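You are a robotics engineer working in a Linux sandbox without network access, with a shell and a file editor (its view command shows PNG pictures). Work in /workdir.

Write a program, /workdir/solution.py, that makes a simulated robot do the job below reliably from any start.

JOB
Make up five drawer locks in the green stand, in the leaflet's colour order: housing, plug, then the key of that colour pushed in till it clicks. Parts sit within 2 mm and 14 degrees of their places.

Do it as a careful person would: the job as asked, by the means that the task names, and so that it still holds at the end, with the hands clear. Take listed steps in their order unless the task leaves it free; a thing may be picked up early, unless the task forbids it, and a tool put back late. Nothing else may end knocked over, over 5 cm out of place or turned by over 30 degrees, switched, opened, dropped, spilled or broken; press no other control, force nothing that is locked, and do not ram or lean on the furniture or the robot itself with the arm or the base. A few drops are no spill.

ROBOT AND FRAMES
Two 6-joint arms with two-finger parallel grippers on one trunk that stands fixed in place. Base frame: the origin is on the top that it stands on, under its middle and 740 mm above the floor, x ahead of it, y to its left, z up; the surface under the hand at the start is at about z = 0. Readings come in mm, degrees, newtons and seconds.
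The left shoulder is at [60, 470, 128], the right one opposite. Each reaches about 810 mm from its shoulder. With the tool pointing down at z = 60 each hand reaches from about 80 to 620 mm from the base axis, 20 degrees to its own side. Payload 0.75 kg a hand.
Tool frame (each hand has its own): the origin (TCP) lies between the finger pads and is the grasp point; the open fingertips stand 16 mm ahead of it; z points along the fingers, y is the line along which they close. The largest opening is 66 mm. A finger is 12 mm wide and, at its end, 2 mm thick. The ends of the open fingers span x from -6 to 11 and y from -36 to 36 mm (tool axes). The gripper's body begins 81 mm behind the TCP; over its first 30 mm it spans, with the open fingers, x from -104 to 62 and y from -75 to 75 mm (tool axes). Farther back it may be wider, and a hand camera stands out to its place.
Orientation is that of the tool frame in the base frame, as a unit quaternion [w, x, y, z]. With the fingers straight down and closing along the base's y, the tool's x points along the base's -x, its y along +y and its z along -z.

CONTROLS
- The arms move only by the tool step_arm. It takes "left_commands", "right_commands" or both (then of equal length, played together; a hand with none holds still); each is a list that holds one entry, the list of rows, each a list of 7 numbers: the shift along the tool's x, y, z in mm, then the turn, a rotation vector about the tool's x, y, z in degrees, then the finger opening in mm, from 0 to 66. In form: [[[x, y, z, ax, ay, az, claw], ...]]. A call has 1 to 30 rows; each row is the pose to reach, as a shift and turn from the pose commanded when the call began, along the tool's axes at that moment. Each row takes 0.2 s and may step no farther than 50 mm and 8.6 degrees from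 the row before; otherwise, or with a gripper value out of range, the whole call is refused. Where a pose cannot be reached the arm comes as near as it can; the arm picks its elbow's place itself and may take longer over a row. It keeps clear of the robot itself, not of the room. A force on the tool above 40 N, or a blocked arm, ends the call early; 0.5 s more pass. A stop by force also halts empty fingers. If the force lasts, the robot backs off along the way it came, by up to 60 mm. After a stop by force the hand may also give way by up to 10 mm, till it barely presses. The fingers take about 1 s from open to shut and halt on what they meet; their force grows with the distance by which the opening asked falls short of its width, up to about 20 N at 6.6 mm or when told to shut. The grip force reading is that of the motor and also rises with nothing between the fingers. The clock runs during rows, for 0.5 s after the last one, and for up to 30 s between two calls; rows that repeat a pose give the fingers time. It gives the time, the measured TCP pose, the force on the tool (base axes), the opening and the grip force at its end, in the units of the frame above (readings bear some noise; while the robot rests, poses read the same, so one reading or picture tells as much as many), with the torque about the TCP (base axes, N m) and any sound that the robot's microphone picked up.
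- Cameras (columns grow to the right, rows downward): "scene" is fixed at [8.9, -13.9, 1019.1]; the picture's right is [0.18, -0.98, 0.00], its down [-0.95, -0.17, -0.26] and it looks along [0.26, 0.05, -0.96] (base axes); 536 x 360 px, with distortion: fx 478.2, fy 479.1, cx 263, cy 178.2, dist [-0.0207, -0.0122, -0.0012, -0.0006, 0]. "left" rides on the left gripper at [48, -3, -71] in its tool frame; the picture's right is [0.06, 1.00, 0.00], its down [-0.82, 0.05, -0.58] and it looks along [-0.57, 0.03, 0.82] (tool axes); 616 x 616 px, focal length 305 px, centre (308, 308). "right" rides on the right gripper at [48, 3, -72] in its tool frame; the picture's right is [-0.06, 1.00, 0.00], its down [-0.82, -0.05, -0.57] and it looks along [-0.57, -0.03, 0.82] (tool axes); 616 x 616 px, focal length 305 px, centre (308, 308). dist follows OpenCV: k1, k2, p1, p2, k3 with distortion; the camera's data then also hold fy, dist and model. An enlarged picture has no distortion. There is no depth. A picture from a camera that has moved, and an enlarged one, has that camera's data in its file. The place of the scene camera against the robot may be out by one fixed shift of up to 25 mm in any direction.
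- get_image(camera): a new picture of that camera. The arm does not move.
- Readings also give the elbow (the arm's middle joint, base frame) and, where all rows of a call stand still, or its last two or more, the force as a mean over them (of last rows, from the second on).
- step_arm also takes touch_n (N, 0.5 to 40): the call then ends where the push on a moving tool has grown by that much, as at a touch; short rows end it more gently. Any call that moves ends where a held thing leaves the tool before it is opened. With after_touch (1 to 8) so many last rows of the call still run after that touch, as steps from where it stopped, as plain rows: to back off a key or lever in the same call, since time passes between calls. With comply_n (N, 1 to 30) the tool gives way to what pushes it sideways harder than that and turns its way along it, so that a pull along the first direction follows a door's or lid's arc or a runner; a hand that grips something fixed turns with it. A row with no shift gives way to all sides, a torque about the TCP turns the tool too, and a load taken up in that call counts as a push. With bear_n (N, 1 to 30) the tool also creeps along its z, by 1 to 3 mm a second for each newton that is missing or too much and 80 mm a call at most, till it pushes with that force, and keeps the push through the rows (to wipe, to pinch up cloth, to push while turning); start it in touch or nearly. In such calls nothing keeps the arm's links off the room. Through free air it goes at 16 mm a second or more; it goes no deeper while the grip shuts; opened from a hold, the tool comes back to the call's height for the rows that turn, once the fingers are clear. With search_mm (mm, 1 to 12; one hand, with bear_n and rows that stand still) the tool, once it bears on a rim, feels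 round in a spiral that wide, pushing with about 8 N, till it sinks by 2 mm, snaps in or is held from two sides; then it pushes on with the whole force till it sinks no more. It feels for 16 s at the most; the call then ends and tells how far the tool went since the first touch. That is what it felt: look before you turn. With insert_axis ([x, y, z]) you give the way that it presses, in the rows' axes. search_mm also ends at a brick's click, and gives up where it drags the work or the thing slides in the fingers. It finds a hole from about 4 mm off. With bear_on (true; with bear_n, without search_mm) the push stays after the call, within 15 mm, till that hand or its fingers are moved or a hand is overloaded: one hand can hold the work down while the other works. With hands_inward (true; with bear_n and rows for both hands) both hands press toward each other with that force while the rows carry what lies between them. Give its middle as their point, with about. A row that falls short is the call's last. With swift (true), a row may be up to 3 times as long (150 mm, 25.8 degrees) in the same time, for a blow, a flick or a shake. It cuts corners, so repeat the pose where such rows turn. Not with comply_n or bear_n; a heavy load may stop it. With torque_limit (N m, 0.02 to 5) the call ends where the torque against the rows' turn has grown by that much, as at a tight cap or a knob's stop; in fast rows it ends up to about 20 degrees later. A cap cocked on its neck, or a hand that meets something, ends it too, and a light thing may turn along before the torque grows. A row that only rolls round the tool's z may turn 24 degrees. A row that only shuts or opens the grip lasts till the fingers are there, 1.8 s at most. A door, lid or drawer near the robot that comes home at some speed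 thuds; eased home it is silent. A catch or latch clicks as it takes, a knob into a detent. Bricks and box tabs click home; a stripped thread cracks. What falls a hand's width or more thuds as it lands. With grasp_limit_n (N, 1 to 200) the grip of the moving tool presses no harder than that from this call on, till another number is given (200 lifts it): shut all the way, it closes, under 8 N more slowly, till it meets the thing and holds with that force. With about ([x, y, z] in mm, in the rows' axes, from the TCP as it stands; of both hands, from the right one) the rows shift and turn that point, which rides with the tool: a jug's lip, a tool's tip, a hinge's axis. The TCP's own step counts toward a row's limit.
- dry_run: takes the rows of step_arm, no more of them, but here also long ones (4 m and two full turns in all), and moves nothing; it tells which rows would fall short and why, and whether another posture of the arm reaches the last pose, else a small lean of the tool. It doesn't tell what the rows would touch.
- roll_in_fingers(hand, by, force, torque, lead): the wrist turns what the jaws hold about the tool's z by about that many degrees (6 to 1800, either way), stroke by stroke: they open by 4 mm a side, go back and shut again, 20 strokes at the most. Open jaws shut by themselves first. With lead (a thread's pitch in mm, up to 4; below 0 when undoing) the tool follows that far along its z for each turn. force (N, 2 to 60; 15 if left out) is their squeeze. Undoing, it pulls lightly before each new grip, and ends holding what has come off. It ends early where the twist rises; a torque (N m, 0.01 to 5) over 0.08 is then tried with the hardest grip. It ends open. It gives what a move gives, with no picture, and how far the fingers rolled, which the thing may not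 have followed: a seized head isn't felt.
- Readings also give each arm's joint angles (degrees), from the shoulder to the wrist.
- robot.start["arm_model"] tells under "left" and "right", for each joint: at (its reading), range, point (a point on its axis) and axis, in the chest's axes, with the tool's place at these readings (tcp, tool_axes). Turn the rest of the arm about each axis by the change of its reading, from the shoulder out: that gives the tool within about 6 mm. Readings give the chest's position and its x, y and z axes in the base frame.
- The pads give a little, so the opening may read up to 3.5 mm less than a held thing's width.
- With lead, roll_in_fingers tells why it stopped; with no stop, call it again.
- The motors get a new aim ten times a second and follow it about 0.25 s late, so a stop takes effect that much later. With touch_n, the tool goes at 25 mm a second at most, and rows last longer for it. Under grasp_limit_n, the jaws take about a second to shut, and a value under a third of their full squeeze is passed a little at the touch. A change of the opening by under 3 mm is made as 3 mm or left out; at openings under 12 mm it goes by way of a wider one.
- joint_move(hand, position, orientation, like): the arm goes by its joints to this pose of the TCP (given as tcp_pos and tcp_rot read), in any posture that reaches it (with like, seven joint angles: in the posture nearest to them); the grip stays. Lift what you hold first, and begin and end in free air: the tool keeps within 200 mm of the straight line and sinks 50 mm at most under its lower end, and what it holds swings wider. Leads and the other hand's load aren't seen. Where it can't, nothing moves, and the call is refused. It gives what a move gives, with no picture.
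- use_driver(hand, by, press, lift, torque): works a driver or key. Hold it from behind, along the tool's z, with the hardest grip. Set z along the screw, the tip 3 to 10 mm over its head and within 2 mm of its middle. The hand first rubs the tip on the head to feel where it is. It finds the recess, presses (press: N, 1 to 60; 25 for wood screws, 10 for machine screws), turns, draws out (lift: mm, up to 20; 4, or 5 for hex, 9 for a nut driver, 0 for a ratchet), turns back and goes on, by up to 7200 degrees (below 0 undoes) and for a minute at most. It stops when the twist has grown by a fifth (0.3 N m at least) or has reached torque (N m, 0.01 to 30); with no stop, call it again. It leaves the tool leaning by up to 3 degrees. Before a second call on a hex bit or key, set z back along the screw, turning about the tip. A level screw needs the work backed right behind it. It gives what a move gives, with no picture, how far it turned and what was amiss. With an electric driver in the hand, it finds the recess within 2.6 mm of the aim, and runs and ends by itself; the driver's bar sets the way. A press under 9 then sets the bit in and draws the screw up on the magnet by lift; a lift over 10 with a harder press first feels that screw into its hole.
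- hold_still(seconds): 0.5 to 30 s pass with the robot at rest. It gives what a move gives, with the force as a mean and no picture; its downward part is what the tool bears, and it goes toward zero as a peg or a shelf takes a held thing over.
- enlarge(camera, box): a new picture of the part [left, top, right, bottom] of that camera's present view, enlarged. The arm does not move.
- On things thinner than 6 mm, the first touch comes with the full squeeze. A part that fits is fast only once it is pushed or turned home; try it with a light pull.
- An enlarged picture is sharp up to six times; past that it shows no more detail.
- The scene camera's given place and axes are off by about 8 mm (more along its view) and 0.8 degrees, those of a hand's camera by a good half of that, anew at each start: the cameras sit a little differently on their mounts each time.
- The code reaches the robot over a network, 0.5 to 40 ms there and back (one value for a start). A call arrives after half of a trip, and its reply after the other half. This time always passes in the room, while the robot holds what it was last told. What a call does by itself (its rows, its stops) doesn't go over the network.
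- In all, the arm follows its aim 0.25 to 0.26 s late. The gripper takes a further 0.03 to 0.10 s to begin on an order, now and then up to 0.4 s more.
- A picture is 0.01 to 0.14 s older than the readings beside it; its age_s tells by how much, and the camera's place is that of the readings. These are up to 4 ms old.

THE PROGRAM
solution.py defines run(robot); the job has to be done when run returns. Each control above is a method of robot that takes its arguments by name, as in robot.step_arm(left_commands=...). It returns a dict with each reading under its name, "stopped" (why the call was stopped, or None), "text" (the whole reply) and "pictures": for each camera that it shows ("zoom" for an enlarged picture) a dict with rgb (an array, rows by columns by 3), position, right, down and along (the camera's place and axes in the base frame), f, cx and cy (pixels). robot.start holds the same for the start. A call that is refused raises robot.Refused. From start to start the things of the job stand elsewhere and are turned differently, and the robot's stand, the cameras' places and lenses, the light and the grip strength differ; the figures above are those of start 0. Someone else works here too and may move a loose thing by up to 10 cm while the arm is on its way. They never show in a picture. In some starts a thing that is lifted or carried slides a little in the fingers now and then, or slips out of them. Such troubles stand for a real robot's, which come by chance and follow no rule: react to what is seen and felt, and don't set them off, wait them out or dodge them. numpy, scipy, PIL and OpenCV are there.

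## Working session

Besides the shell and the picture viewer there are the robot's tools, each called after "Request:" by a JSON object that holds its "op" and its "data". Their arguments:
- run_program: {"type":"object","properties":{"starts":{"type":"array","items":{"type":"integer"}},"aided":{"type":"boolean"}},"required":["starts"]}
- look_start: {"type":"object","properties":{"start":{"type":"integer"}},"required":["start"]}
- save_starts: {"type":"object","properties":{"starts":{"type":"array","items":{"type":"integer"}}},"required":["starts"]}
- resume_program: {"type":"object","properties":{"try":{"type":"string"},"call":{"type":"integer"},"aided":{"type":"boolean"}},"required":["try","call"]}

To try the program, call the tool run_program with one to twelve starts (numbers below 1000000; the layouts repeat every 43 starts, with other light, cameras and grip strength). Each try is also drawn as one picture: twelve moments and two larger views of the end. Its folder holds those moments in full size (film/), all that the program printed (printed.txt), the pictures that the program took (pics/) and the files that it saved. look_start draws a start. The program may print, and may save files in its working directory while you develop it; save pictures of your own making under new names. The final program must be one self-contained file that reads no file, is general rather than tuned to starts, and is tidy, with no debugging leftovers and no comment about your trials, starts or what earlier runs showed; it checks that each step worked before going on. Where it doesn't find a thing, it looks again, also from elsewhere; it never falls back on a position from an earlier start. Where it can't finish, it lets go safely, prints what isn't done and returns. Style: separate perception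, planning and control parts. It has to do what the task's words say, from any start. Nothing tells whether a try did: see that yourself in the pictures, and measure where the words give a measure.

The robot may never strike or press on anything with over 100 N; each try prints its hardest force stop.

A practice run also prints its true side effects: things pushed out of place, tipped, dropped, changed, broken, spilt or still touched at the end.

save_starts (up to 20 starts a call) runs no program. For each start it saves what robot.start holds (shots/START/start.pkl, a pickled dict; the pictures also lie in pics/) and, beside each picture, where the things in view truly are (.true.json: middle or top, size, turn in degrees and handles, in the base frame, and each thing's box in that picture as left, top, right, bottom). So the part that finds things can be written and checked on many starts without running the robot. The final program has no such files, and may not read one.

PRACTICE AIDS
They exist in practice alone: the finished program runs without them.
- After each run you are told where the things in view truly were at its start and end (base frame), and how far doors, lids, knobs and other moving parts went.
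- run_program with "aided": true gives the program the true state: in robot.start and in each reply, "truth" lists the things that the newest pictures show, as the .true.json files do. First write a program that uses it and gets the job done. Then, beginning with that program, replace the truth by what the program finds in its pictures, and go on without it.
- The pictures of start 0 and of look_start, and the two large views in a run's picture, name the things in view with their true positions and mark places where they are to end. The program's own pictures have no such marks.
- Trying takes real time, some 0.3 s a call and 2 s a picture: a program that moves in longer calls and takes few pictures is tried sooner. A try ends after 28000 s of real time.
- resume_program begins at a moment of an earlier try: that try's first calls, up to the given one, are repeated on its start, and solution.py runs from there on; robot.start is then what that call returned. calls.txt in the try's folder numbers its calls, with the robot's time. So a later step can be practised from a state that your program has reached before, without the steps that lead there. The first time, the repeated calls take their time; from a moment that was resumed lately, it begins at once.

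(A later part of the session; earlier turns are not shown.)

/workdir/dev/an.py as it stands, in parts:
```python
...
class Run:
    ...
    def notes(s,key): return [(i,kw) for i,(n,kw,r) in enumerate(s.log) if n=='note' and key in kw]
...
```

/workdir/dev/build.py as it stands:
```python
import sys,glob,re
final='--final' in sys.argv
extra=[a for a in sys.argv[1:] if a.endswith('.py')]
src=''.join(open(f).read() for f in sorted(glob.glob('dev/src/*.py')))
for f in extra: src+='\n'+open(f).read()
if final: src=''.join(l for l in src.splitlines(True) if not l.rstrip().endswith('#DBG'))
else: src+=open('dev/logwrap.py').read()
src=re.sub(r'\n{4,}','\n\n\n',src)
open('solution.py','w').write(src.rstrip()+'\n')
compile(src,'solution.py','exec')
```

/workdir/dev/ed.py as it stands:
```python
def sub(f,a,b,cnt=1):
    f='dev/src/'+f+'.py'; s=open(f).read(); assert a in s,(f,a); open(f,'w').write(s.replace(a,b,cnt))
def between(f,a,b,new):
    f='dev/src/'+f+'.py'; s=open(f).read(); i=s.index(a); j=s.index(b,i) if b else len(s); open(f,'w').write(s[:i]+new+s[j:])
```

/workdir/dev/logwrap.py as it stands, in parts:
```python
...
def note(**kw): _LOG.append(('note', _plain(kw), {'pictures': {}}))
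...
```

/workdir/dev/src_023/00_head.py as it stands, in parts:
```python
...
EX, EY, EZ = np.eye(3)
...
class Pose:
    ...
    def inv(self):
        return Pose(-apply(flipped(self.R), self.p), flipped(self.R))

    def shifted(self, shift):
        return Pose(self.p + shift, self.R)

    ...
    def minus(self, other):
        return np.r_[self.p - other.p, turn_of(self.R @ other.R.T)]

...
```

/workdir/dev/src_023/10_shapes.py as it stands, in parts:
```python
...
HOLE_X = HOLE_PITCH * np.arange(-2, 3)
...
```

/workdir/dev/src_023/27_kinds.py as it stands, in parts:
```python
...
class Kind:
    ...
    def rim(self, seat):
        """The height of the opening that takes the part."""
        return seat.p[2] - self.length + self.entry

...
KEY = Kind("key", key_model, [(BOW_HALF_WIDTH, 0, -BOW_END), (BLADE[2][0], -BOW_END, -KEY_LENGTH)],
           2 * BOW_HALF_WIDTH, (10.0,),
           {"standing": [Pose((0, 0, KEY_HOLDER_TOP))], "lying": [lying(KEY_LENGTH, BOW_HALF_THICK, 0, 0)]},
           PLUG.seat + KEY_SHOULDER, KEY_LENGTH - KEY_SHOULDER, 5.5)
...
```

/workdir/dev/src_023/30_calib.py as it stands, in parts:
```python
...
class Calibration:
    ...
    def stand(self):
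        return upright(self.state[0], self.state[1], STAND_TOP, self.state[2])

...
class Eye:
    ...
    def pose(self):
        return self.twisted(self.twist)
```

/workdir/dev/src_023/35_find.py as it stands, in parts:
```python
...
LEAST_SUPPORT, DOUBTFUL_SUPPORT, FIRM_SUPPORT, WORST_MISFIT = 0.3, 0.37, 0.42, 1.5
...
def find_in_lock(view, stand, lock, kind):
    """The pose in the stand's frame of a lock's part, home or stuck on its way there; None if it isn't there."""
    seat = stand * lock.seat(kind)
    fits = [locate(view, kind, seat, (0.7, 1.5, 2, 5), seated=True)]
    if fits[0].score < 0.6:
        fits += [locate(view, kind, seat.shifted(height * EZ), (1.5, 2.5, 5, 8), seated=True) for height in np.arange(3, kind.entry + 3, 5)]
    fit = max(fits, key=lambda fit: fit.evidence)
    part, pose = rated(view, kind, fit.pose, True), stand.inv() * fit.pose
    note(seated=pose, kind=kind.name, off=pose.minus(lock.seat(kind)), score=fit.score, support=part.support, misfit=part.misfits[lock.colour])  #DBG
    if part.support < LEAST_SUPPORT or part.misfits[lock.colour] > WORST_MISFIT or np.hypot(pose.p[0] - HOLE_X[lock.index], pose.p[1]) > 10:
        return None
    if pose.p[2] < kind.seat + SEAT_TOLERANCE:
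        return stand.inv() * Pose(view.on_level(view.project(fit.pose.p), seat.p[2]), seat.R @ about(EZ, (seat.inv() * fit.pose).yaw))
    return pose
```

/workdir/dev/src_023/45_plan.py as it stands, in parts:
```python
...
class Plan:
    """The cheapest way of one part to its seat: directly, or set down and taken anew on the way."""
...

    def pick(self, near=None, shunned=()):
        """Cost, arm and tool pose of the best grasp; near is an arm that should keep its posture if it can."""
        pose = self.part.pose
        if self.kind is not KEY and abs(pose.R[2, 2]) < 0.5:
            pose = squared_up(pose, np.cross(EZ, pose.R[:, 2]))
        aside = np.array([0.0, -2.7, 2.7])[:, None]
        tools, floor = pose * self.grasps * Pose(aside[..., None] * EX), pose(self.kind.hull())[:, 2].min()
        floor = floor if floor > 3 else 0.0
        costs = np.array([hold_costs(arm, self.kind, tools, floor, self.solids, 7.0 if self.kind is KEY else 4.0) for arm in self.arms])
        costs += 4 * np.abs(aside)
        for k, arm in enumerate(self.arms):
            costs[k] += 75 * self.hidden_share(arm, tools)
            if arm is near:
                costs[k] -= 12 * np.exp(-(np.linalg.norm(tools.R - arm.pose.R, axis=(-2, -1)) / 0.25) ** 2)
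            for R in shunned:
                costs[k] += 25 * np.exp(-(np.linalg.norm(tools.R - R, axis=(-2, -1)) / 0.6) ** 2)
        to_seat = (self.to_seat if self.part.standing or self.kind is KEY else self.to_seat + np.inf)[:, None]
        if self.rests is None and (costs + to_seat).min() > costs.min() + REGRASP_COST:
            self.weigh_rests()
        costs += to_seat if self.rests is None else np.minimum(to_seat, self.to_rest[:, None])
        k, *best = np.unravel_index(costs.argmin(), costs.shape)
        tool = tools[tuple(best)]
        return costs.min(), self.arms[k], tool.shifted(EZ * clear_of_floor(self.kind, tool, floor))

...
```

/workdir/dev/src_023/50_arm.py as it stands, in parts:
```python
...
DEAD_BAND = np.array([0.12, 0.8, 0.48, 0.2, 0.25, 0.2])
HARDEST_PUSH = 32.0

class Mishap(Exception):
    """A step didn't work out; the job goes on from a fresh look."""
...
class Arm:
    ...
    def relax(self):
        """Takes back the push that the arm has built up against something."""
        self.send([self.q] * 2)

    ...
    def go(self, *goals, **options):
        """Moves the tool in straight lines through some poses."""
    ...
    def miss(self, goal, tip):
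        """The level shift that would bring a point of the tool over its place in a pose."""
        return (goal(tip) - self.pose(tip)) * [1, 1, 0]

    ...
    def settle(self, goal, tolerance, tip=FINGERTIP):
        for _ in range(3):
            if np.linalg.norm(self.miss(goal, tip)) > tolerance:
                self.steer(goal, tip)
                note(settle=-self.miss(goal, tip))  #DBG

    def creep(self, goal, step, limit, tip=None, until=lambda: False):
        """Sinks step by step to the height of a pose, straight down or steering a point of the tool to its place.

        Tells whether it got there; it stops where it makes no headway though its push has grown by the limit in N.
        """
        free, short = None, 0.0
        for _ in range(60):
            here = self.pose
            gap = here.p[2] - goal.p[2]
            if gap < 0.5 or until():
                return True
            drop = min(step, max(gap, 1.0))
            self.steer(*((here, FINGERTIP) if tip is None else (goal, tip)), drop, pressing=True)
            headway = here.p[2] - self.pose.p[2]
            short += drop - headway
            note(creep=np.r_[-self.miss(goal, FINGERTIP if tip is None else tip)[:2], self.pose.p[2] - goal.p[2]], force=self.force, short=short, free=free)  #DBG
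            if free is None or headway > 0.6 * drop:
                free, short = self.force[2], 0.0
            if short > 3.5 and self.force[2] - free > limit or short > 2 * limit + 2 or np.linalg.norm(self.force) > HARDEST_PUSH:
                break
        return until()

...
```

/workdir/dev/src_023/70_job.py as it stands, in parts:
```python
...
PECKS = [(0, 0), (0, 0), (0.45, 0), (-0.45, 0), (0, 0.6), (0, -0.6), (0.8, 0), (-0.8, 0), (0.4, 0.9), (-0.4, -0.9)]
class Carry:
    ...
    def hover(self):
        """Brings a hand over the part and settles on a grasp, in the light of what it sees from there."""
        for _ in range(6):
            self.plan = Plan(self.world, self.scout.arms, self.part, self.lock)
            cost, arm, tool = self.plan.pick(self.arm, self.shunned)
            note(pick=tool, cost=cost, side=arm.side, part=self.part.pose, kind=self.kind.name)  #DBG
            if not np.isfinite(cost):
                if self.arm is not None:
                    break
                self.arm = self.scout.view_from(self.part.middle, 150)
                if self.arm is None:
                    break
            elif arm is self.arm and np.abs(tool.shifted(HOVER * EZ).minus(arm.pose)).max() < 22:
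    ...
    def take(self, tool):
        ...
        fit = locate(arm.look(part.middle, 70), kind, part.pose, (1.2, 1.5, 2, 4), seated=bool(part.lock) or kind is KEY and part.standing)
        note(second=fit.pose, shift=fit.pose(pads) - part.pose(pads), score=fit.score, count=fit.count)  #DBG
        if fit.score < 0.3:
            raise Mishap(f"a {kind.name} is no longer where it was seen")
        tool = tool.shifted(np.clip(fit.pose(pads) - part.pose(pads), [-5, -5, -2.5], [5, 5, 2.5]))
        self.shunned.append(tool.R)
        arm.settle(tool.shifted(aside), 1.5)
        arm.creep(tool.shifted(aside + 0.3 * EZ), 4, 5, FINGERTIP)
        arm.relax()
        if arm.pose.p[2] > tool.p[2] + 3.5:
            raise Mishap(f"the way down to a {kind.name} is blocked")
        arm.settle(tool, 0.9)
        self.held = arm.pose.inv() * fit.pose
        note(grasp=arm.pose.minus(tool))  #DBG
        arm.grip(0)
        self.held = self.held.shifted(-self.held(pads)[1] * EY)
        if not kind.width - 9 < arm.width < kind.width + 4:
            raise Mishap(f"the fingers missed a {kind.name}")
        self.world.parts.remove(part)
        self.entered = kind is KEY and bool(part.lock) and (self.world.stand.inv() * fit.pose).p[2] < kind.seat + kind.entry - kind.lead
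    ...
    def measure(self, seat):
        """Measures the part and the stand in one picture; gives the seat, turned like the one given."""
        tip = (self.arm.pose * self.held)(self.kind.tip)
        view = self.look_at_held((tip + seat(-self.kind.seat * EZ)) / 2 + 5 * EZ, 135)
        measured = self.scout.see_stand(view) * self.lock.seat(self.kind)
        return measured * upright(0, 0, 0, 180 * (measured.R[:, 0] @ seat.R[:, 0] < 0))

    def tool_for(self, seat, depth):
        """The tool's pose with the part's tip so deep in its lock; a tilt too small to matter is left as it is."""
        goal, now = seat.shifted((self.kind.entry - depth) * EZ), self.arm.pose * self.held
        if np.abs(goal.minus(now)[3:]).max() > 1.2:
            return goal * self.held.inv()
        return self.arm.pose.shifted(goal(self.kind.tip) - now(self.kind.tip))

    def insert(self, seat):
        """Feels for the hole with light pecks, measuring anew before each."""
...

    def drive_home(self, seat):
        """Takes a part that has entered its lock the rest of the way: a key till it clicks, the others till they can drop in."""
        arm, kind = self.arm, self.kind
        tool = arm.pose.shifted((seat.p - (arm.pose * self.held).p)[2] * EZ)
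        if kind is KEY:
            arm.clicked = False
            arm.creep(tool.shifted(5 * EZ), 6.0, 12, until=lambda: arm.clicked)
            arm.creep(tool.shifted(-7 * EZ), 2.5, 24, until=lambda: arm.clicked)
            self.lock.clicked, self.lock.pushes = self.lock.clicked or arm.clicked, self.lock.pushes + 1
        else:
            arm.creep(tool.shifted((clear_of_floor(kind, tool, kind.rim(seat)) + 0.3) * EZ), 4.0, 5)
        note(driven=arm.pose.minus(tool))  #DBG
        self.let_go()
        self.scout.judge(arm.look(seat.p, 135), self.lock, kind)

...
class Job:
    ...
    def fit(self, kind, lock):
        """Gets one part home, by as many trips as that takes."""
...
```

View /workdir/view/m1.png

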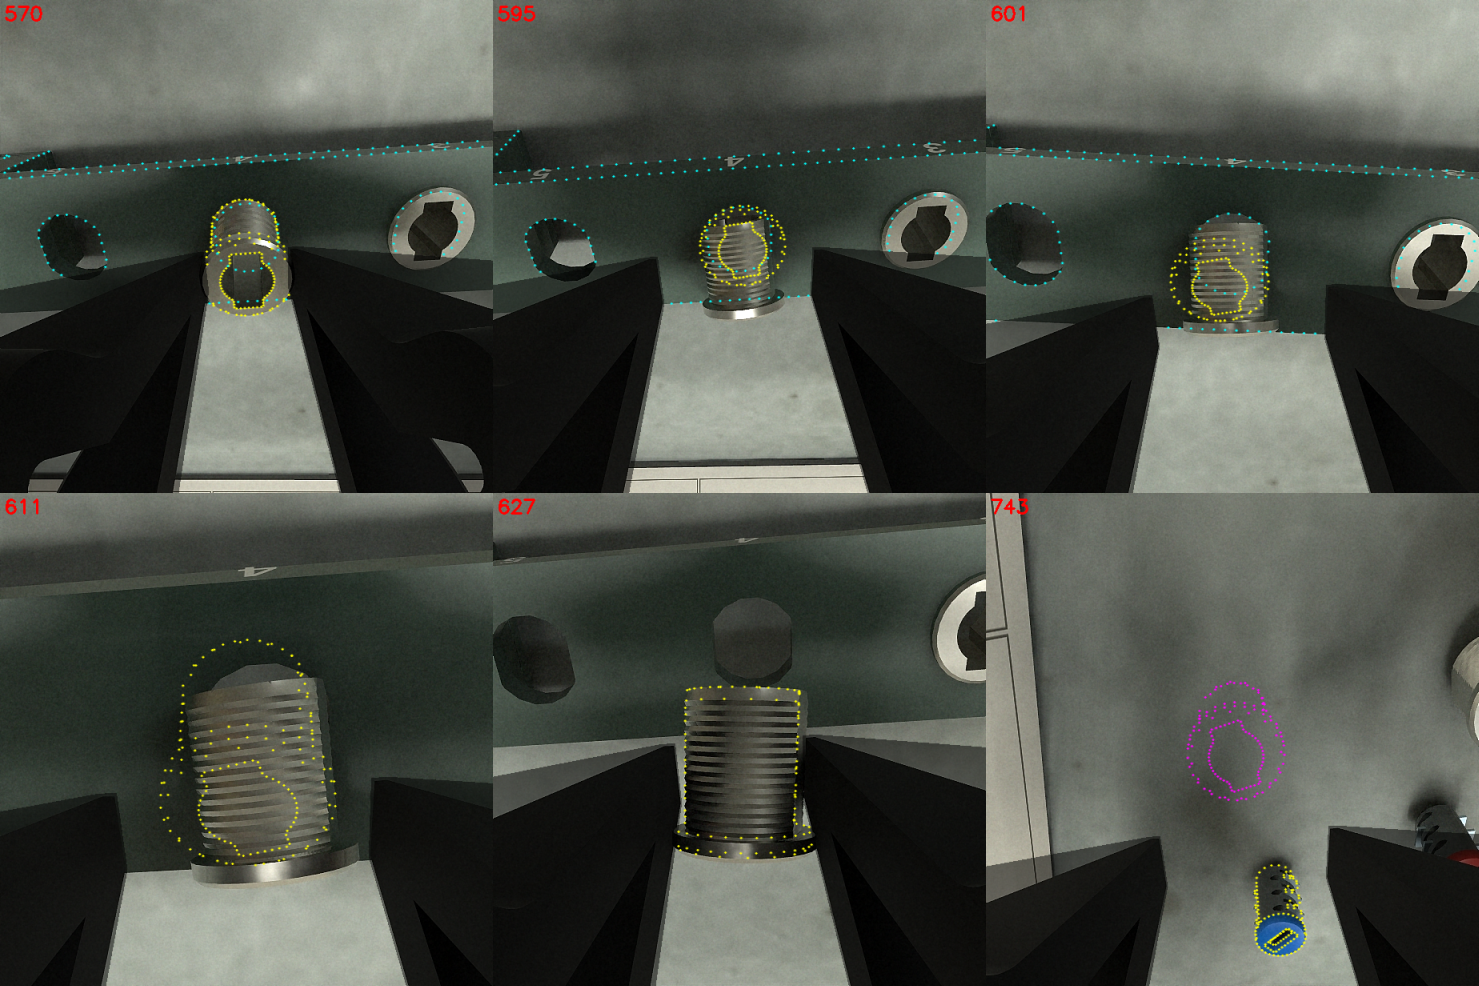

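```bash
cd /workdir; export OMP_NUM_THREADS=1 OPENBLAS_NUM_THREADS=1; python3 dev/tl.py 023_start10 1025 1112 | cut -c1-200; python3 dev/tl.py 023_start25 1070 1200 -v| cut -c1-200; python3 - <<'E'
import sys; sys.path.insert(0,'dev')
from an import *
D={}
for d in sorted(glob.glob('runs/02[123]*')):
    R=Run(d)
    for i,kw in R.notes('seated'): D.setdefault(kw['kind'],[]).append((round(100*kw['support']),round(100*kw['score']),round(kw['off'][2],1),round(float(kw['misfit']),1),d[7:],i))
for k,v in D.items():
    v.sort(); print(k,len(v)); print([a for a in v if a[0]>25][:12]); print('z',np.percentile([a[2] for a in v if a[0]>50],[0,5,50,95,100]),'misfit',max(a[3] for a in v if a[0]>50))
E
```

```text
drv3.7 S55 IN56/58(0.1 -0.2 0.2 -1.2) 
1038 c442 t582 PICK plug l c101 (341.5 17.9 33.0) lean10 S61 saw[pr65/1] 
1050 c444 t588 PICK plug l c115 (340.9 18.2 32.9) lean21 S67 saw[pr63/1] 
1061 c447 t601 PICK plug l c102 (341.1 17.7 33.3) lean9 S63 saw[pr51/1] 
1072 c450 t614 PICK plug l c118 (340.4 18.2 33.0) lean22 S66 saw[pr62/1] 
1084 c453 t627 PICK plug l c101 (341.4 17.8 33.3) lean9 S63 saw[pr51/1] 
1097 c456 t640 PICK plug l c117 (340.7 18.1 33.0) lean22 S66 saw[pr63/0] 
1111 !!no grasp fits a plug 

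   cr(-0.0 -0.3 1.3) F(0.9 -1.3 2.2) sh-0.5 
   cr(0.1 -0.3 0.7) F(0.1 -2.3 2.5) sh0.7 
   cr(-0.2 -0.4 -0.9) F(1.5 -1.6 1.4) sh0.1 drv5.2 S66(0.6 0.8 0.5) IN84/87(0.5 0.3 -0.4 -1.9) 
1085 c458 t598 PICK plug r c155 (167.5 -20.8 7.3) lean35 S67(0.1 1.7 -2.1) saw[py62/1] 
1096 c461 t614 PICK plug r c156 (168.4 -20.2 6.3) lean38 
   cr(0.4 1.2 7.1) F(-1.6 -4.0 2.1) sh1.3 
   cr(-0.1 0.9 -0.2) F(0.9 -0.3 2.0) sh-0.2 2nd46(-1.2 0.5 -2.6) 
   cr(-0.1 -1.0 11.3) F(-0.2 -1.8 1.7) sh1.0 
   cr(0.7 1.1 9.1) F(0.7 0.9 3.0) sh1.7 
   cr(0.1 0.0 3.2) F(0.6 -1.0 2.4) sh-0.1 
   cr(0.7 0.6 2.8) F(0.6 -3.4 8.1) sh2.8 
   cr(1.1 0.7 2.5) F(-1.8 -7.4 13.5) sh5.3 
1122 !!the way down to a plug is blocked 
1156 SURVEY 6 parts 3 boards 
1157 c488 t642 PICK plug r c159 (167.7 -20.7 7.6) lean43 S78(0.1 1.6 -2.5) saw[py70/2] 
1167 c490 t655 PICK plug r c148 (169.2 -21.4 6.6) lean44 
   cr(0.9 -0.1 8.6) F(0.8 -0.8 2.7) sh0.7 
   cr(0.3 0.6 0.0) F(0.8 0.2 2.6) sh-0.6 2nd62(-0.1 0.2 0.2) 
   cr(-0.9 0.6 9.8) F(-0.5 -0.6 3.1) sh1.0 
   cr(0.5 -0.4 5.0) F(0.4 -0.8 2.9) sh-0.8 
   cr(0.7 0.3 1.8) F(0.9 -0.3 2.2) sh0.8 
   cr(0.1 0.1 -0.5) F(0.1 -1.1 4.5) sh-0.5 g(0.1 0.4 -0.3) H63(-1.6 0.8 0.7 0.1 -0.2 -1.0) REST(100.0 -210.0 33.0) c106 H74(-0.1 0.0 0.3 0.1 -0.1 -0.1) 
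housing 66
[(26, 28, np.float64(0.8), 0.0, '3_start2', 663), (26, 28, np.float64(5.4), 0.0, '3_start2', 658), (39, 37, np.float64(6.5), 0.0, '3_start2', 601), (45, 40, np.float64(3.3), 0.0, '3_start2', 595), (56, 61, np.float64(0.1), 0.0, '1_start4', 546), (63, 66, np.float64(-0.1), 0.0, '2_start31', 663), (64, 68, np.float64(0.3), 0.0, '3_start5', 673), (65, 65, np.float64(0.1), 0.0, '3_start2', 438), (65, 69, np.float64(-0.1), 0.0, '2_start31', 414), (66, 65, np.float64(0.1), 0.0, '1_start4', 394), (67, 61, np.float64(0.1), 0.0, '3_start10', 779), (67, 66, np.float64(0.2), 0.0, '2_start17', 723)]
z [-0.8 -0.4 -0.   0.5 16.6] misfit 0.0
plug 58
[(55, 53, np.float64(0.1), 0.7, '3_start30', 1256), (58, 56, np.float64(0.2), 0.7, '3_start10', 1037), (58, 60, np.float64(0.7), 0.3, '3_start19', 943), (61, 61, np.float64(-0.9), 0.8, '2_start17', 1276), (62, 66, np.float64(0.4), 0.4, '3_start5', 1131), (65, 64, np.float64(0.5), 0.2, '3_start2', 1314), (66, 71, np.float64(0.4), 0.3, '3_start25', 993), (67, 58, np.float64(-3.0), 0.4, '3_start10', 1379), (67, 61, np.float64(-2.7), 0.4, '3_start30', 1339), (68, 72, np.float64(0.1), 0.5, '2_start31', 1442), (69, 71, np.float64(-0.6), 0.8, '1_start4', 960), (71, 73, np.float64(-0.1), 0.7, '1_start1', 934)]
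z [-3.   -2.52 -1.7   0.4   0.7 ] misfit 0.8
key 70
[(63, 70, np.float64(-1.3), 0.4, '2_start31', 2067), (63, 71, np.float64(0.3), 0.5, '3_start25', 1583), (64, 69, np.float64(-0.8), 0.6, '3_start10', 1967), (65, 71, np.float64(-2.0), 0.3, '3_start19', 1217), (67, 74, np.float64(-0.6), 0.2, '3_start5', 1589), (68, 66, np.float64(-0.9), 0.4, '3_start5', 1495), (68, 68, np.float64(0.7), 0.7, '1_start4', 1386), (68, 72, np.float64(0.1), 0.6, '2_start6', 1620), (70, 73, np.float64(-2.3), 0.3, '3_start10', 2054), (71, 69, np.float64(-0.1), 0.3, '2_start6', 1408), (72, 70, np.float64(-1.5), 0.3, '3_start5', 1391), (72, 71, np.float64(-1.3), 0.4, '3_start5', 1677)]
z [-5.8  -2.96 -1.3   0.42  0.8 ] misfit 0.8
```

```bash
cd /workdir; export OMP_NUM_THREADS=1 OPENBLAS_NUM_THREADS=1; python3 - <<'E'
import sys; sys.path.insert(0,'dev')
from ed import *
sub('50_arm','''                free, short = self.force[2], 0.0
            if short > 3.5 and self.force[2] - free > limit or short > 2 * limit + 2 or np.linalg.norm(self.force) > HARDEST_PUSH:
                break''','''                free, short = np.clip(self.force[2], *FREE_DRAG), 0.0
            push = self.force[2] - free
            if push > limit + 2.5 * (short < 3.5) or short > 2 * limit + 2 or np.linalg.norm(self.force) > HARDEST_PUSH:
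                break''')
sub('50_arm','HARDEST_PUSH = 32.0','''# Newtons: what friction adds to the upward force while a hand sinks freely, at least and at most; the hardest push.
FREE_DRAG, HARDEST_PUSH = (2.0, 4.0), 32.0''')
sub('50_arm','it stops where it makes no headway though its push has grown by the limit in N.','it stops where its push has grown by the limit in N, or a little more while it makes headway.')
sub('35_find','''    if part.support < LEAST_SUPPORT or part.misfits[lock.colour] > WORST_MISFIT or np.hypot(pose.p[0] - HOLE_X[lock.index], pose.p[1]) > 10:
        return None''','''    clear = (part.support + fit.score) / 2 > 0.47 and part.misfits[lock.colour] < WORST_MISFIT
    if not clear or np.hypot(pose.p[0] - HOLE_X[lock.index], pose.p[1]) > 10:
        return None''')
sub('45_plan','''    def pick(self, near=None, shunned=()):
        """Cost, arm and tool pose of the best grasp; near is an arm that should keep its posture if it can."""''','''    def pick(self, near=None, loyalty=0.0, shunned=()):
        """Cost, arm and tool pose of the best grasp; near is an arm whose keeping its posture is worth the loyalty."""''')
sub('45_plan','costs[k] -= 12 * np.exp','costs[k] -= loyalty * np.exp')
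sub('70_job','''        for _ in range(6):
            self.plan = Plan(''','''        for looks in range(6):
            self.plan = Plan(''')
sub('70_job','self.plan.pick(self.arm, self.shunned)','self.plan.pick(self.arm, 12.0 * looks, self.shunned)')
sub('70_job','''        arm.relax()
        if arm.pose.p[2] > tool.p[2] + 3.5:
            raise Mishap(f"the way down to a {kind.name} is blocked")
''','''        if arm.pose.p[2] > tool.p[2] + 4:
            raise Mishap(f"the way down to a {kind.name} is blocked")
        arm.relax()
''')
between('70_job','    def tool_for(','    def drive_home','''    def depth_in(self, seat):
        """How far the part's tip is below the rim of its lock."""
        return self.kind.rim(seat) - (self.arm.pose * self.held)(self.kind.tip)[2]

    def tool_for(self, seat, depth):
        """The tool's pose with the part's tip so deep in its lock; a tilt too small to matter is left as it is."""
        goal, now = seat.shifted((self.kind.entry - depth) * EZ), self.arm.pose * self.held
        if np.abs(goal.minus(now)[3:]).max() > 1.2:
            return goal * self.held.inv()
        return self.arm.pose.shifted(goal(self.kind.tip) - now(self.kind.tip))

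    def insert(self, seat):
        """Feels for the hole with light pecks, measuring anew before each."""
        arm, kind = self.arm, self.kind
        for dither in PECKS:
            arm.go(self.tool_for(seat, min(self.depth_in(seat), -15)), step=7)
            arm.creep(self.tool_for(seat, -7), 4.0, 3.0, self.held(kind.tip))
            seat = self.measure(seat)
            tool, tip = self.tool_for(seat.shifted(self.world.stand.R @ [*dither, 0]), kind.lead + 1), self.held(kind.tip)
            arm.settle(tool, 1.5, tip)
            arm.creep(tool, 2.0, 6.0 if kind is KEY else 3.0, tip)
            note(peck=-arm.miss(tool, tip), depth=self.depth_in(seat), kind=kind.name)  #DBG
            self.entered = self.depth_in(seat) > kind.lead - 1 and (kind is not KEY or arm.creep(tool.shifted(-7 * EZ), 6.0, 12))
            if self.entered:
                return self.drive_home(seat)
            arm.go(arm.pose.shifted((self.depth_in(seat) + 17) * EZ), step=7)
        raise Mishap(f"the {kind.name} doesn't go into the {self.lock.colour} lock")

''')
E
python3 dev/build.py; sed -n 1,60p dev/src/30_calib.py | head -5
```

```text
# ---------------------------------------------------------------- perception: calibration


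def find_eye(views, widths):
```

Request:
{"op": "run_program", "data": {"starts": [7,22,23,24,26,27,34,37], "aided": true}}

```text
start 7: the program ran to its end; ended at 979 s after 707 calls; force stops 0; side effects: none; picture: runs/024_start7/film.png
truly, at the start (base frame, mm): drawer lock housing middle [326.0, 201.0, 10.0], turned 82.0 degrees; green-capped plug middle [209.0, 72.0, 17.0], turned -57.0 degrees; drawer lock housing middle [262.0, 134.0, 12.0], turned -82.0 degrees; blue-capped plug middle [406.0, 96.0, 17.0], turned 142.0 degrees; drawer lock housing middle [444.0, 275.0, 12.0], turned 147.0 degrees; white-capped plug middle [424.0, 431.0, 17.0], turned -84.0 degrees; drawer lock housing middle [459.0, 203.0, 12.0], turned -5.0 degrees; red-capped plug middle [248.0, -44.0, 17.0], turned 122.0 degrees; drawer lock housing middle [459.0, 48.0, 12.0], turned 34.0 degrees; yellow-capped plug middle [241.0, 440.0, 17.0], turned -130.0 degrees; green key middle [236.0, -274.0, 31.0], turned -113.0 degrees; blue key middle [194.0, -373.0, 31.0], turned -113.0 degrees; white key middle [222.0, -307.0, 31.0], turned -113.0 degrees; red key middle [250.0, -241.0, 31.0], turned -113.0 degrees; yellow key middle [208.0, -340.0, 31.0], turned -113.0 degrees; plug holder middle [385.0, 310.0, 12.0], turned -90.0 degrees
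truly, at the end (base frame, mm): drawer lock housing middle [315.0, 20.0, 35.0], turned -90.0 degrees; drawer lock housing middle [315.0, -30.0, 35.0], turned -90.0 degrees; blue-capped plug middle [315.0, 70.0, 34.0], turned -91.0 degrees; drawer lock housing middle [315.0, 120.0, 35.0], turned 90.0 degrees; white-capped plug middle [315.0, 20.0, 34.0], turned -89.0 degrees; drawer lock housing middle [315.0, 70.0, 35.0], turned 90.0 degrees; red-capped plug middle [315.0, -30.0, 34.0], turned 89.0 degrees; drawer lock housing middle [315.0, -80.0, 35.0], turned 90.0 degrees; yellow-capped plug middle [316.0, -80.0, 34.0], turned 94.0 degrees; green key middle [316.0, 121.0, 50.0], turned -87.0 degrees; blue key middle [316.0, 70.0, 50.0], turned 88.0 degrees; white key middle [316.0, 20.0, 50.0], turned -90.0 degrees; red key middle [315.0, -30.0, 50.0], turned -91.0 degrees; yellow key middle [316.0, -80.0, 50.0], turned -87.0 degrees; key holder middle [222.0, -306.0, 16.0], turned -113.0 degrees; shell board middle [285.0, 310.0, 6.0], turned -90.0 degrees
All five locks are made up.

start 22: the program ran to its end; ended at 843 s after 640 calls; force stops 0; side effects: none; picture: runs/024_start22/film.png
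truly, at the start (base frame, mm): drawer lock housing middle [382.0, 144.0, 12.0], turned 146.0 degrees; green-capped plug middle [404.0, -7.0, 17.0], turned -170.0 degrees; drawer lock housing middle [137.0, 169.0, 12.0], turned 59.0 degrees; blue-capped plug middle [162.0, 334.0, 17.0], turned -177.0 degrees; drawer lock housing middle [224.0, 432.0, 12.0], turned 101.0 degrees; white-capped plug middle [284.0, 452.0, 17.0], turned 5.0 degrees; drawer lock housing middle [187.0, 278.0, 12.0], turned -111.0 degrees; red-capped plug middle [390.0, 227.0, 17.0], turned -101.0 degrees; drawer lock housing middle [287.0, 209.0, 12.0], turned 178.0 degrees; yellow-capped plug middle [293.0, 107.0, 17.0], turned -24.0 degrees; green key middle [272.0, -263.0, 31.0], turned -99.0 degrees; blue key middle [254.0, -370.0, 31.0], turned -99.0 degrees; white key middle [266.0, -299.0, 31.0], turned -99.0 degrees; red key middle [278.0, -228.0, 31.0], turned -99.0 degrees; yellow key middle [260.0, -334.0, 31.0], turned -99.0 degrees; plug holder middle [335.0, 310.0, 12.0], turned -90.0 degrees
truly, at the end (base frame, mm): drawer lock housing middle [265.0, -80.0, 35.0], turned 92.0 degrees; drawer lock housing middle [265.0, -30.0, 35.0], turned 91.0 degrees; blue-capped plug middle [265.0, 70.0, 34.0], turned 90.0 degrees; drawer lock housing middle [265.0, 120.0, 35.0], turned -90.0 degrees; white-capped plug middle [265.0, 20.0, 34.0], turned 91.0 degrees; drawer lock housing middle [265.0, 70.0, 35.0], turned -90.0 degrees; red-capped plug middle [265.0, -30.0, 34.0], turned -87.0 degrees; drawer lock housing middle [265.0, 20.0, 35.0], turned -90.0 degrees; yellow-capped plug middle [265.0, -80.0, 34.0], turned 95.0 degrees; green key middle [265.0, 119.0, 51.0],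 turned -90.0 degrees; blue key middle [266.0, 70.0, 50.0], turned -90.0 degrees; white key middle [266.0, 20.0, 50.0], turned -90.0 degrees; red key middle [265.0, -31.0, 50.0], turned -87.0 degrees; yellow key middle [264.0, -81.0, 50.0], turned -84.0 degrees; key holder middle [269.0, -298.0, 16.0], turned -98.0 degrees; shell board middle [235.0, 310.0, 6.0], turned -90.0 degrees
All five locks are made up.

start 23: the program ran to its end; ended at 931 s after 699 calls; force stops 0; side effects: none; picture: runs/024_start23/film.png
truly, at the start (base frame, mm): drawer lock housing middle [371.0, -18.0, 12.0], turned -24.0 degrees; green-capped plug middle [380.0, 61.0, 17.0], turned -151.0 degrees; drawer lock housing middle [274.0, 79.0, 10.0], turned 83.0 degrees; blue-capped plug middle [220.0, 278.0, 17.0], turned -45.0 degrees; drawer lock housing middle [451.0, 20.0, 12.0], turned -36.0 degrees; white-capped plug middle [351.0, 351.0, 17.0], turned 177.0 degrees; drawer lock housing middle [212.0, -106.0, 12.0], turned 79.0 degrees; red-capped plug middle [289.0, 342.0, 17.0], turned 167.0 degrees; drawer lock housing middle [229.0, 72.0, 12.0], turned 92.0 degrees; yellow-capped plug middle [437.0, 180.0, 17.0], turned -161.0 degrees; green key middle [418.0, -253.0, 31.0], turned -107.0 degrees; blue key middle [386.0, -356.0, 31.0], turned -107.0 degrees; white key middle [408.0, -288.0, 31.0], turned -107.0 degrees; red key middle [429.0, -219.0, 31.0], turned -107.0 degrees; yellow key middle [397.0, -322.0, 31.0], turned -107.0 degrees; shell board middle [298.0, 185.0, 6.0], turned -94.0 degrees
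truly, at the end (base frame, mm): drawer lock housing middle [315.0, -130.0, 35.0], turned 90.0 degrees; green-capped plug middle [315.0, 20.0, 34.0], turned -91.0 degrees; drawer lock housing middle [315.0, -30.0, 35.0], turned 90.0 degrees; drawer lock housing middle [315.0, -80.0, 35.0], turned -90.0 degrees; white-capped plug middle [315.0, -81.0, 34.0], turned 88.0 degrees; drawer lock housing middle [315.0, -180.0, 35.0], turned 90.0 degrees; red-capped plug middle [315.0, -130.0, 34.0], turned 93.0 degrees; drawer lock housing middle [315.0, 20.0, 35.0], turned 90.0 degrees; yellow-capped plug middle [314.0, -181.0, 34.0], turned 93.0 degrees; green key middle [315.0, 20.0, 50.0], turned -92.0 degrees; blue key middle [316.0, -30.0, 50.0], turned -92.0 degrees; white key middle [315.0, -81.0, 50.0], turned -91.0 degrees; red key middle [315.0, -130.0, 50.0], turned -87.0 degrees; yellow key middle [314.0, -181.0, 50.0], turned -87.0 degrees; key holder middle [407.0, -286.0, 16.0], turned -107.0 degrees; plug holder middle [385.0, 210.0, 12.0], turned -90.0 degrees
All five locks are made up.

start 24: the program ran to its end; ended at 1405 s after 981 calls; force stops 0; side effects: none; picture: runs/024_start24/film.png
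truly, at the start (base frame, mm): drawer lock housing middle [308.0, 327.0, 10.0], turned -13.0 degrees; green-capped plug middle [269.0, -133.0, 17.0], turned -20.0 degrees; drawer lock housing middle [233.0, 134.0, 12.0], turned 85.0 degrees; blue-capped plug middle [427.0, 103.0, 17.0], turned -105.0 degrees; drawer lock housing middle [195.0, 32.0, 12.0], turned -105.0 degrees; white-capped plug middle [319.0, 100.0, 17.0], turned 12.0 degrees; drawer lock housing middle [262.0, -7.0, 12.0], turned 118.0 degrees; red-capped plug middle [442.0, -35.0, 17.0], turned 161.0 degrees; drawer lock housing middle [420.0, -128.0, 12.0], turned 153.0 degrees; yellow-capped plug middle [401.0, 315.0, 17.0], turned -109.0 degrees; green key middle [386.0, -246.0, 31.0], turned -94.0 degrees; blue key middle [379.0, -354.0, 31.0], turned -94.0 degrees; white key middle [384.0, -282.0, 31.0], turned -94.0 degrees; red key middle [388.0, -210.0, 31.0], turned -94.0 degrees; yellow key middle [381.0, -318.0, 31.0], turned -94.0 degrees; plug holder middle [371.0, 263.0, 12.0], turned -87.0 degrees
truly, at the end (base frame, mm): drawer lock housing middle [315.0, 20.0, 35.0], turned 90.0 degrees; green-capped plug middle [315.0, 19.0, 34.0], turned 87.0 degrees; drawer lock housing middle [315.0, -30.0, 35.0], turned 90.0 degrees; blue-capped plug middle [315.0, -30.0, 34.0], turned -90.0 degrees; drawer lock housing middle [315.0, -80.0, 35.0], turned 90.0 degrees; white-capped plug middle [315.0, -80.0, 34.0], turned 93.0 degrees; drawer lock housing middle [315.0, -130.0, 35.0], turned 90.0 degrees; red-capped plug middle [315.0, -130.0, 34.0], turned 87.0 degrees; drawer lock housing middle [315.0, -180.0, 35.0], turned 90.0 degrees; green key middle [315.0, 19.0, 50.0],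 turned -94.0 degrees; blue key middle [315.0, -30.0, 50.0], turned -89.0 degrees; white key middle [316.0, -80.0, 50.0], turned -87.0 degrees; red key middle [475.0, -131.0, 3.0], turned 59.0 degrees; yellow key middle [316.0, -181.0, 50.0], turned -91.0 degrees; key holder middle [384.0, -282.0, 16.0], turned -94.0 degrees; plug holder middle [371.0, 263.0, 12.0], turned -87.0 degrees
the right arm was stopped: stopped in row 2 (right hand): the held thing left the tool; the commanded pose is now the measured one
no grasp fits a key
no grasp fits a key
no grasp fits a key
no grasp fits a key
no grasp fits a key
no grasp fits a key
no grasp fits a key
no grasp fits a key
no grasp fits a key
no grasp fits a key
Not done: the key of the red lock

start 26: the program ran to its end; ended at 1083 s after 797 calls; force stops 0; side effects: none; picture: runs/024_start26/film.png
truly, at the start (base frame, mm): drawer lock housing middle [95.0, 236.0, 10.0], turned 121.0 degrees; green-capped plug middle [269.0, -15.0, 17.0], turned -93.0 degrees; drawer lock housing middle [358.0, 2.0, 12.0], turned 11.0 degrees; blue-capped plug middle [471.0, 321.0, 17.0], turned -175.0 degrees; drawer lock housing middle [374.0, -73.0, 12.0], turned 10.0 degrees; white-capped plug middle [422.0, -3.0, 17.0], turned -81.0 degrees; drawer lock housing middle [252.0, 22.0, 12.0], turned 113.0 degrees; red-capped plug middle [324.0, 91.0, 17.0], turned -72.0 degrees; drawer lock housing middle [241.0, 332.0, 12.0], turned 83.0 degrees; yellow-capped plug middle [437.0, 343.0, 17.0], turned 36.0 degrees; green key middle [198.0, -355.0, 31.0], turned -79.0 degrees; blue key middle [219.0, -461.0, 31.0], turned -79.0 degrees; white key middle [205.0, -390.0, 31.0], turned -79.0 degrees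; red key middle [191.0, -319.0, 31.0], turned -79.0 degrees; yellow key middle [212.0, -425.0, 31.0], turned -79.0 degrees; plug holder middle [385.0, 210.0, 12.0], turned -90.0 degrees
truly, at the end (base frame, mm): drawer lock housing middle [315.0, -30.0, 35.0], turned 89.0 degrees; green-capped plug middle [316.0, 20.0, 34.0], turned -92.0 degrees; drawer lock housing middle [315.0, -130.0, 35.0], turned 89.0 degrees; blue-capped plug middle [315.0, -30.0, 34.0], turned 89.0 degrees; drawer lock housing middle [315.0, -180.0, 35.0], turned 89.0 degrees; white-capped plug middle [315.0, -80.0, 34.0], turned -91.0 degrees; drawer lock housing middle [315.0, -80.0, 35.0], turned 90.0 degrees; red-capped plug middle [315.0, -130.0, 34.0], turned -93.0 degrees; yellow-capped plug middle [316.0, -180.0, 34.0], turned -87.0 degrees; green key middle [316.0, 20.0, 50.0], turned 88.0 degrees; blue key middle [316.0, -30.0, 51.0], turned -90.0 degrees; white key middle [316.0, -80.0, 50.0], turned -90.0 degrees; red key middle [316.0, -131.0, 50.0], turned -93.0 degrees; yellow key middle [316.0, -180.0, 50.0], turned -87.0 degrees; key holder middle [207.0, -391.0, 16.0], turned -77.0 degrees; shell board middle [179.0, 205.0, 6.0], turned -55.0 degrees
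the right arm was stopped: stopped in row 12 (right hand): the held thing left the tool; the commanded pose is now the measured one
All five locks are made up.

start 27: the program ran to its end; ended at 907 s after 687 calls; force stops 0; side effects: none; picture: runs/024_start27/film.png
truly, at the start (base frame, mm): drawer lock housing middle [409.0, 353.0, 12.0], turned 103.0 degrees; green-capped plug middle [209.0, 130.0, 17.0], turned 37.0 degrees; drawer lock housing middle [219.0, 428.0, 12.0], turned -178.0 degrees; blue-capped plug middle [141.0, 167.0, 17.0], turned -16.0 degrees; drawer lock housing middle [175.0, -18.0, 12.0], turned -49.0 degrees; white-capped plug middle [389.0, 300.0, 17.0], turned -158.0 degrees; drawer lock housing middle [178.0, 241.0, 12.0], turned 131.0 degrees; red-capped plug middle [176.0, 304.0, 17.0], turned -143.0 degrees; drawer lock housing middle [218.0, -95.0, 12.0], turned -87.0 degrees; yellow-capped plug middle [250.0, 112.0, 23.0], turned -166.0 degrees; green key middle [212.0, -284.0, 31.0], turned -77.0 degrees; blue key middle [237.0, -389.0, 31.0], turned -77.0 degrees; white key middle [220.0, -319.0, 31.0], turned -77.0 degrees; red key middle [203.0, -249.0, 31.0], turned -77.0 degrees; yellow key middle [228.0, -354.0, 31.0], turned -77.0 degrees; sealed carton middle [620.0, -496.0, 98.0], turned -91.0 degrees
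truly, at the end (base frame, mm): drawer lock housing middle [265.0, 20.0, 35.0], turned 90.0 degrees; green-capped plug middle [266.0, 70.0, 34.0], turned 90.0 degrees; drawer lock housing middle [265.0, 70.0, 35.0], turned -91.0 degrees; blue-capped plug middle [265.0, 20.0, 34.0], turned 91.0 degrees; drawer lock housing middle [265.0, -80.0, 35.0], turned -90.0 degrees; white-capped plug middle [265.0, -30.0, 34.0], turned -90.0 degrees; drawer lock housing middle [265.0, -30.0, 35.0], turned -90.0 degrees; red-capped plug middle [265.0, -80.0, 34.0], turned 87.0 degrees; drawer lock housing middle [265.0, -130.0, 35.0], turned -91.0 degrees; yellow-capped plug middle [265.0, -130.0, 34.0], turned 92.0 degrees; green key middle [266.0, 70.0, 50.0], turned -90.0 degrees; blue key middle [266.0, 20.0, 50.0], turned -90.0 degrees; white key middle [265.0, -30.0, 50.0], turned -91.0 degrees; red key middle [266.0, -80.0, 50.0], turned -93.0 degrees; yellow key middle [266.0, -130.0, 50.0], turned -87.0 degrees; key holder middle [222.0, -319.0, 16.0], turned -78.0 degrees
All five locks are made up.

start 34: the program ran to its end; ended at 932 s after 720 calls; force stops 0; side effects: none; picture: runs/024_start34/film.png
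truly, at the start (base frame, mm): drawer lock housing middle [432.0, 297.0, 12.0], turned -107.0 degrees; green-capped plug middle [403.0, 64.0, 17.0], turned -154.0 degrees; drawer lock housing middle [188.0, 240.0, 12.0], turned -99.0 degrees; blue-capped plug middle [176.0, 296.0, 17.0], turned 52.0 degrees; drawer lock housing middle [212.0, 411.0, 12.0], turned -44.0 degrees; white-capped plug middle [136.0, 297.0, 17.0], turned -39.0 degrees; drawer lock housing middle [316.0, 7.0, 12.0], turned 62.0 degrees; red-capped plug middle [369.0, 342.0, 7.0], turned 148.0 degrees; drawer lock housing middle [217.0, -146.0, 12.0], turned 116.0 degrees; yellow-capped plug middle [166.0, 71.0, 17.0], turned -167.0 degrees; green key middle [381.0, -294.0, 31.0], turned -100.0 degrees; blue key middle [363.0, -401.0, 31.0], turned -100.0 degrees; white key middle [375.0, -330.0, 31.0], turned -100.0 degrees; red key middle [387.0, -259.0, 31.0], turned -100.0 degrees; yellow key middle [369.0, -365.0, 31.0], turned -100.0 degrees; plug holder middle [352.0, 210.0, 12.0], turned -88.0 degrees
truly, at the end (base frame, mm): drawer lock housing middle [265.0, 20.0, 35.0], turned -90.0 degrees; green-capped plug middle [265.0, 70.0, 34.0], turned -92.0 degrees; drawer lock housing middle [265.0, -30.0, 35.0], turned -90.0 degrees; blue-capped plug middle [266.0, 20.0, 34.0], turned 91.0 degrees; white-capped plug middle [265.0, -30.0, 34.0], turned 87.0 degrees; drawer lock housing middle [265.0, -80.0, 35.0], turned 90.0 degrees; red-capped plug middle [265.0, -80.0, 34.0], turned -90.0 degrees; drawer lock housing middle [265.0, -130.0, 35.0], turned 90.0 degrees; yellow-capped plug middle [265.0, -131.0, 34.0], turned 90.0 degrees; green key middle [265.0, 70.0, 50.0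], turned -92.0 degrees; blue key middle [266.0, 19.0, 50.0], turned -88.0 degrees; white key middle [265.0, -30.0, 50.0], turned -93.0 degrees; red key middle [266.0, -79.0, 50.0], turned -91.0 degrees; yellow key middle [265.0, -131.0, 50.0], turned -89.0 degrees; key holder middle [373.0, -331.0, 16.0], turned -100.0 degrees; shell board middle [235.0, 260.0, 6.0], turned -90.0 degrees
All five locks are made up.

start 37: the program ran to its end; ended at 953 s after 728 calls; force stops 0; side effects: none; picture: runs/024_start37/film.png
truly, at the start (base frame, mm): drawer lock housing middle [298.0, 164.0, 10.0], turned -86.0 degrees; green-capped plug middle [212.0, -53.0, 17.0], turned -49.0 degrees; drawer lock housing middle [181.0, 288.0, 12.0], turned -139.0 degrees; blue-capped plug middle [179.0, 221.0, 17.0], turned -125.0 degrees; drawer lock housing middle [157.0, 51.0, 12.0], turned 166.0 degrees; white-capped plug middle [225.0, 56.0, 17.0], turned 45.0 degrees; drawer lock housing middle [418.0, 364.0, 12.0], turned 75.0 degrees; red-capped plug middle [309.0, 454.0, 17.0], turned -102.0 degrees; drawer lock housing middle [405.0, 30.0, 12.0], turned -178.0 degrees; yellow-capped plug middle [425.0, 323.0, 17.0], turned -160.0 degrees; green key middle [186.0, -142.0, 31.0], turned -103.0 degrees; blue key middle [162.0, -247.0, 31.0], turned -103.0 degrees; white key middle [178.0, -177.0, 31.0], turned -103.0 degrees; red key middle [194.0, -107.0, 31.0], turned -103.0 degrees; yellow key middle [170.0, -212.0, 31.0], turned -103.0 degrees; sealed carton middle [620.0, -446.0, 98.0], turned -91.0 degrees
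truly, at the end (base frame, mm): drawer lock housing middle [265.0, 20.0, 35.0], turned 90.0 degrees; drawer lock housing middle [265.0, 70.0, 35.0], turned -89.0 degrees; blue-capped plug middle [265.0, 70.0, 34.0], turned -91.0 degrees; drawer lock housing middle [265.0, -30.0, 35.0], turned 90.0 degrees; white-capped plug middle [265.0, 20.0, 34.0], turned -92.0 degrees; drawer lock housing middle [265.0, 120.0, 35.0], turned 90.0 degrees; red-capped plug middle [265.0, -30.0, 34.0], turned -90.0 degrees; drawer lock housing middle [265.0, -80.0, 35.0], turned 89.0 degrees; yellow-capped plug middle [264.0, -80.0, 34.0], turned -91.0 degrees; green key middle [264.0, 120.0, 50.0], turned -89.0 degrees; blue key middle [265.0, 70.0, 51.0], turned -90.0 degrees; white key middle [265.0, 21.0, 50.0], turned -92.0 degrees; red key middle [265.0, -30.0, 51.0], turned -89.0 degrees; yellow key middle [264.0, -80.0, 50.0], turned -91.0 degrees; shell board middle [235.0, 310.0, 6.0], turned -90.0 degrees; plug holder middle [335.0, 310.0, 12.0], turned -90.0 degrees
All five locks are made up.
```

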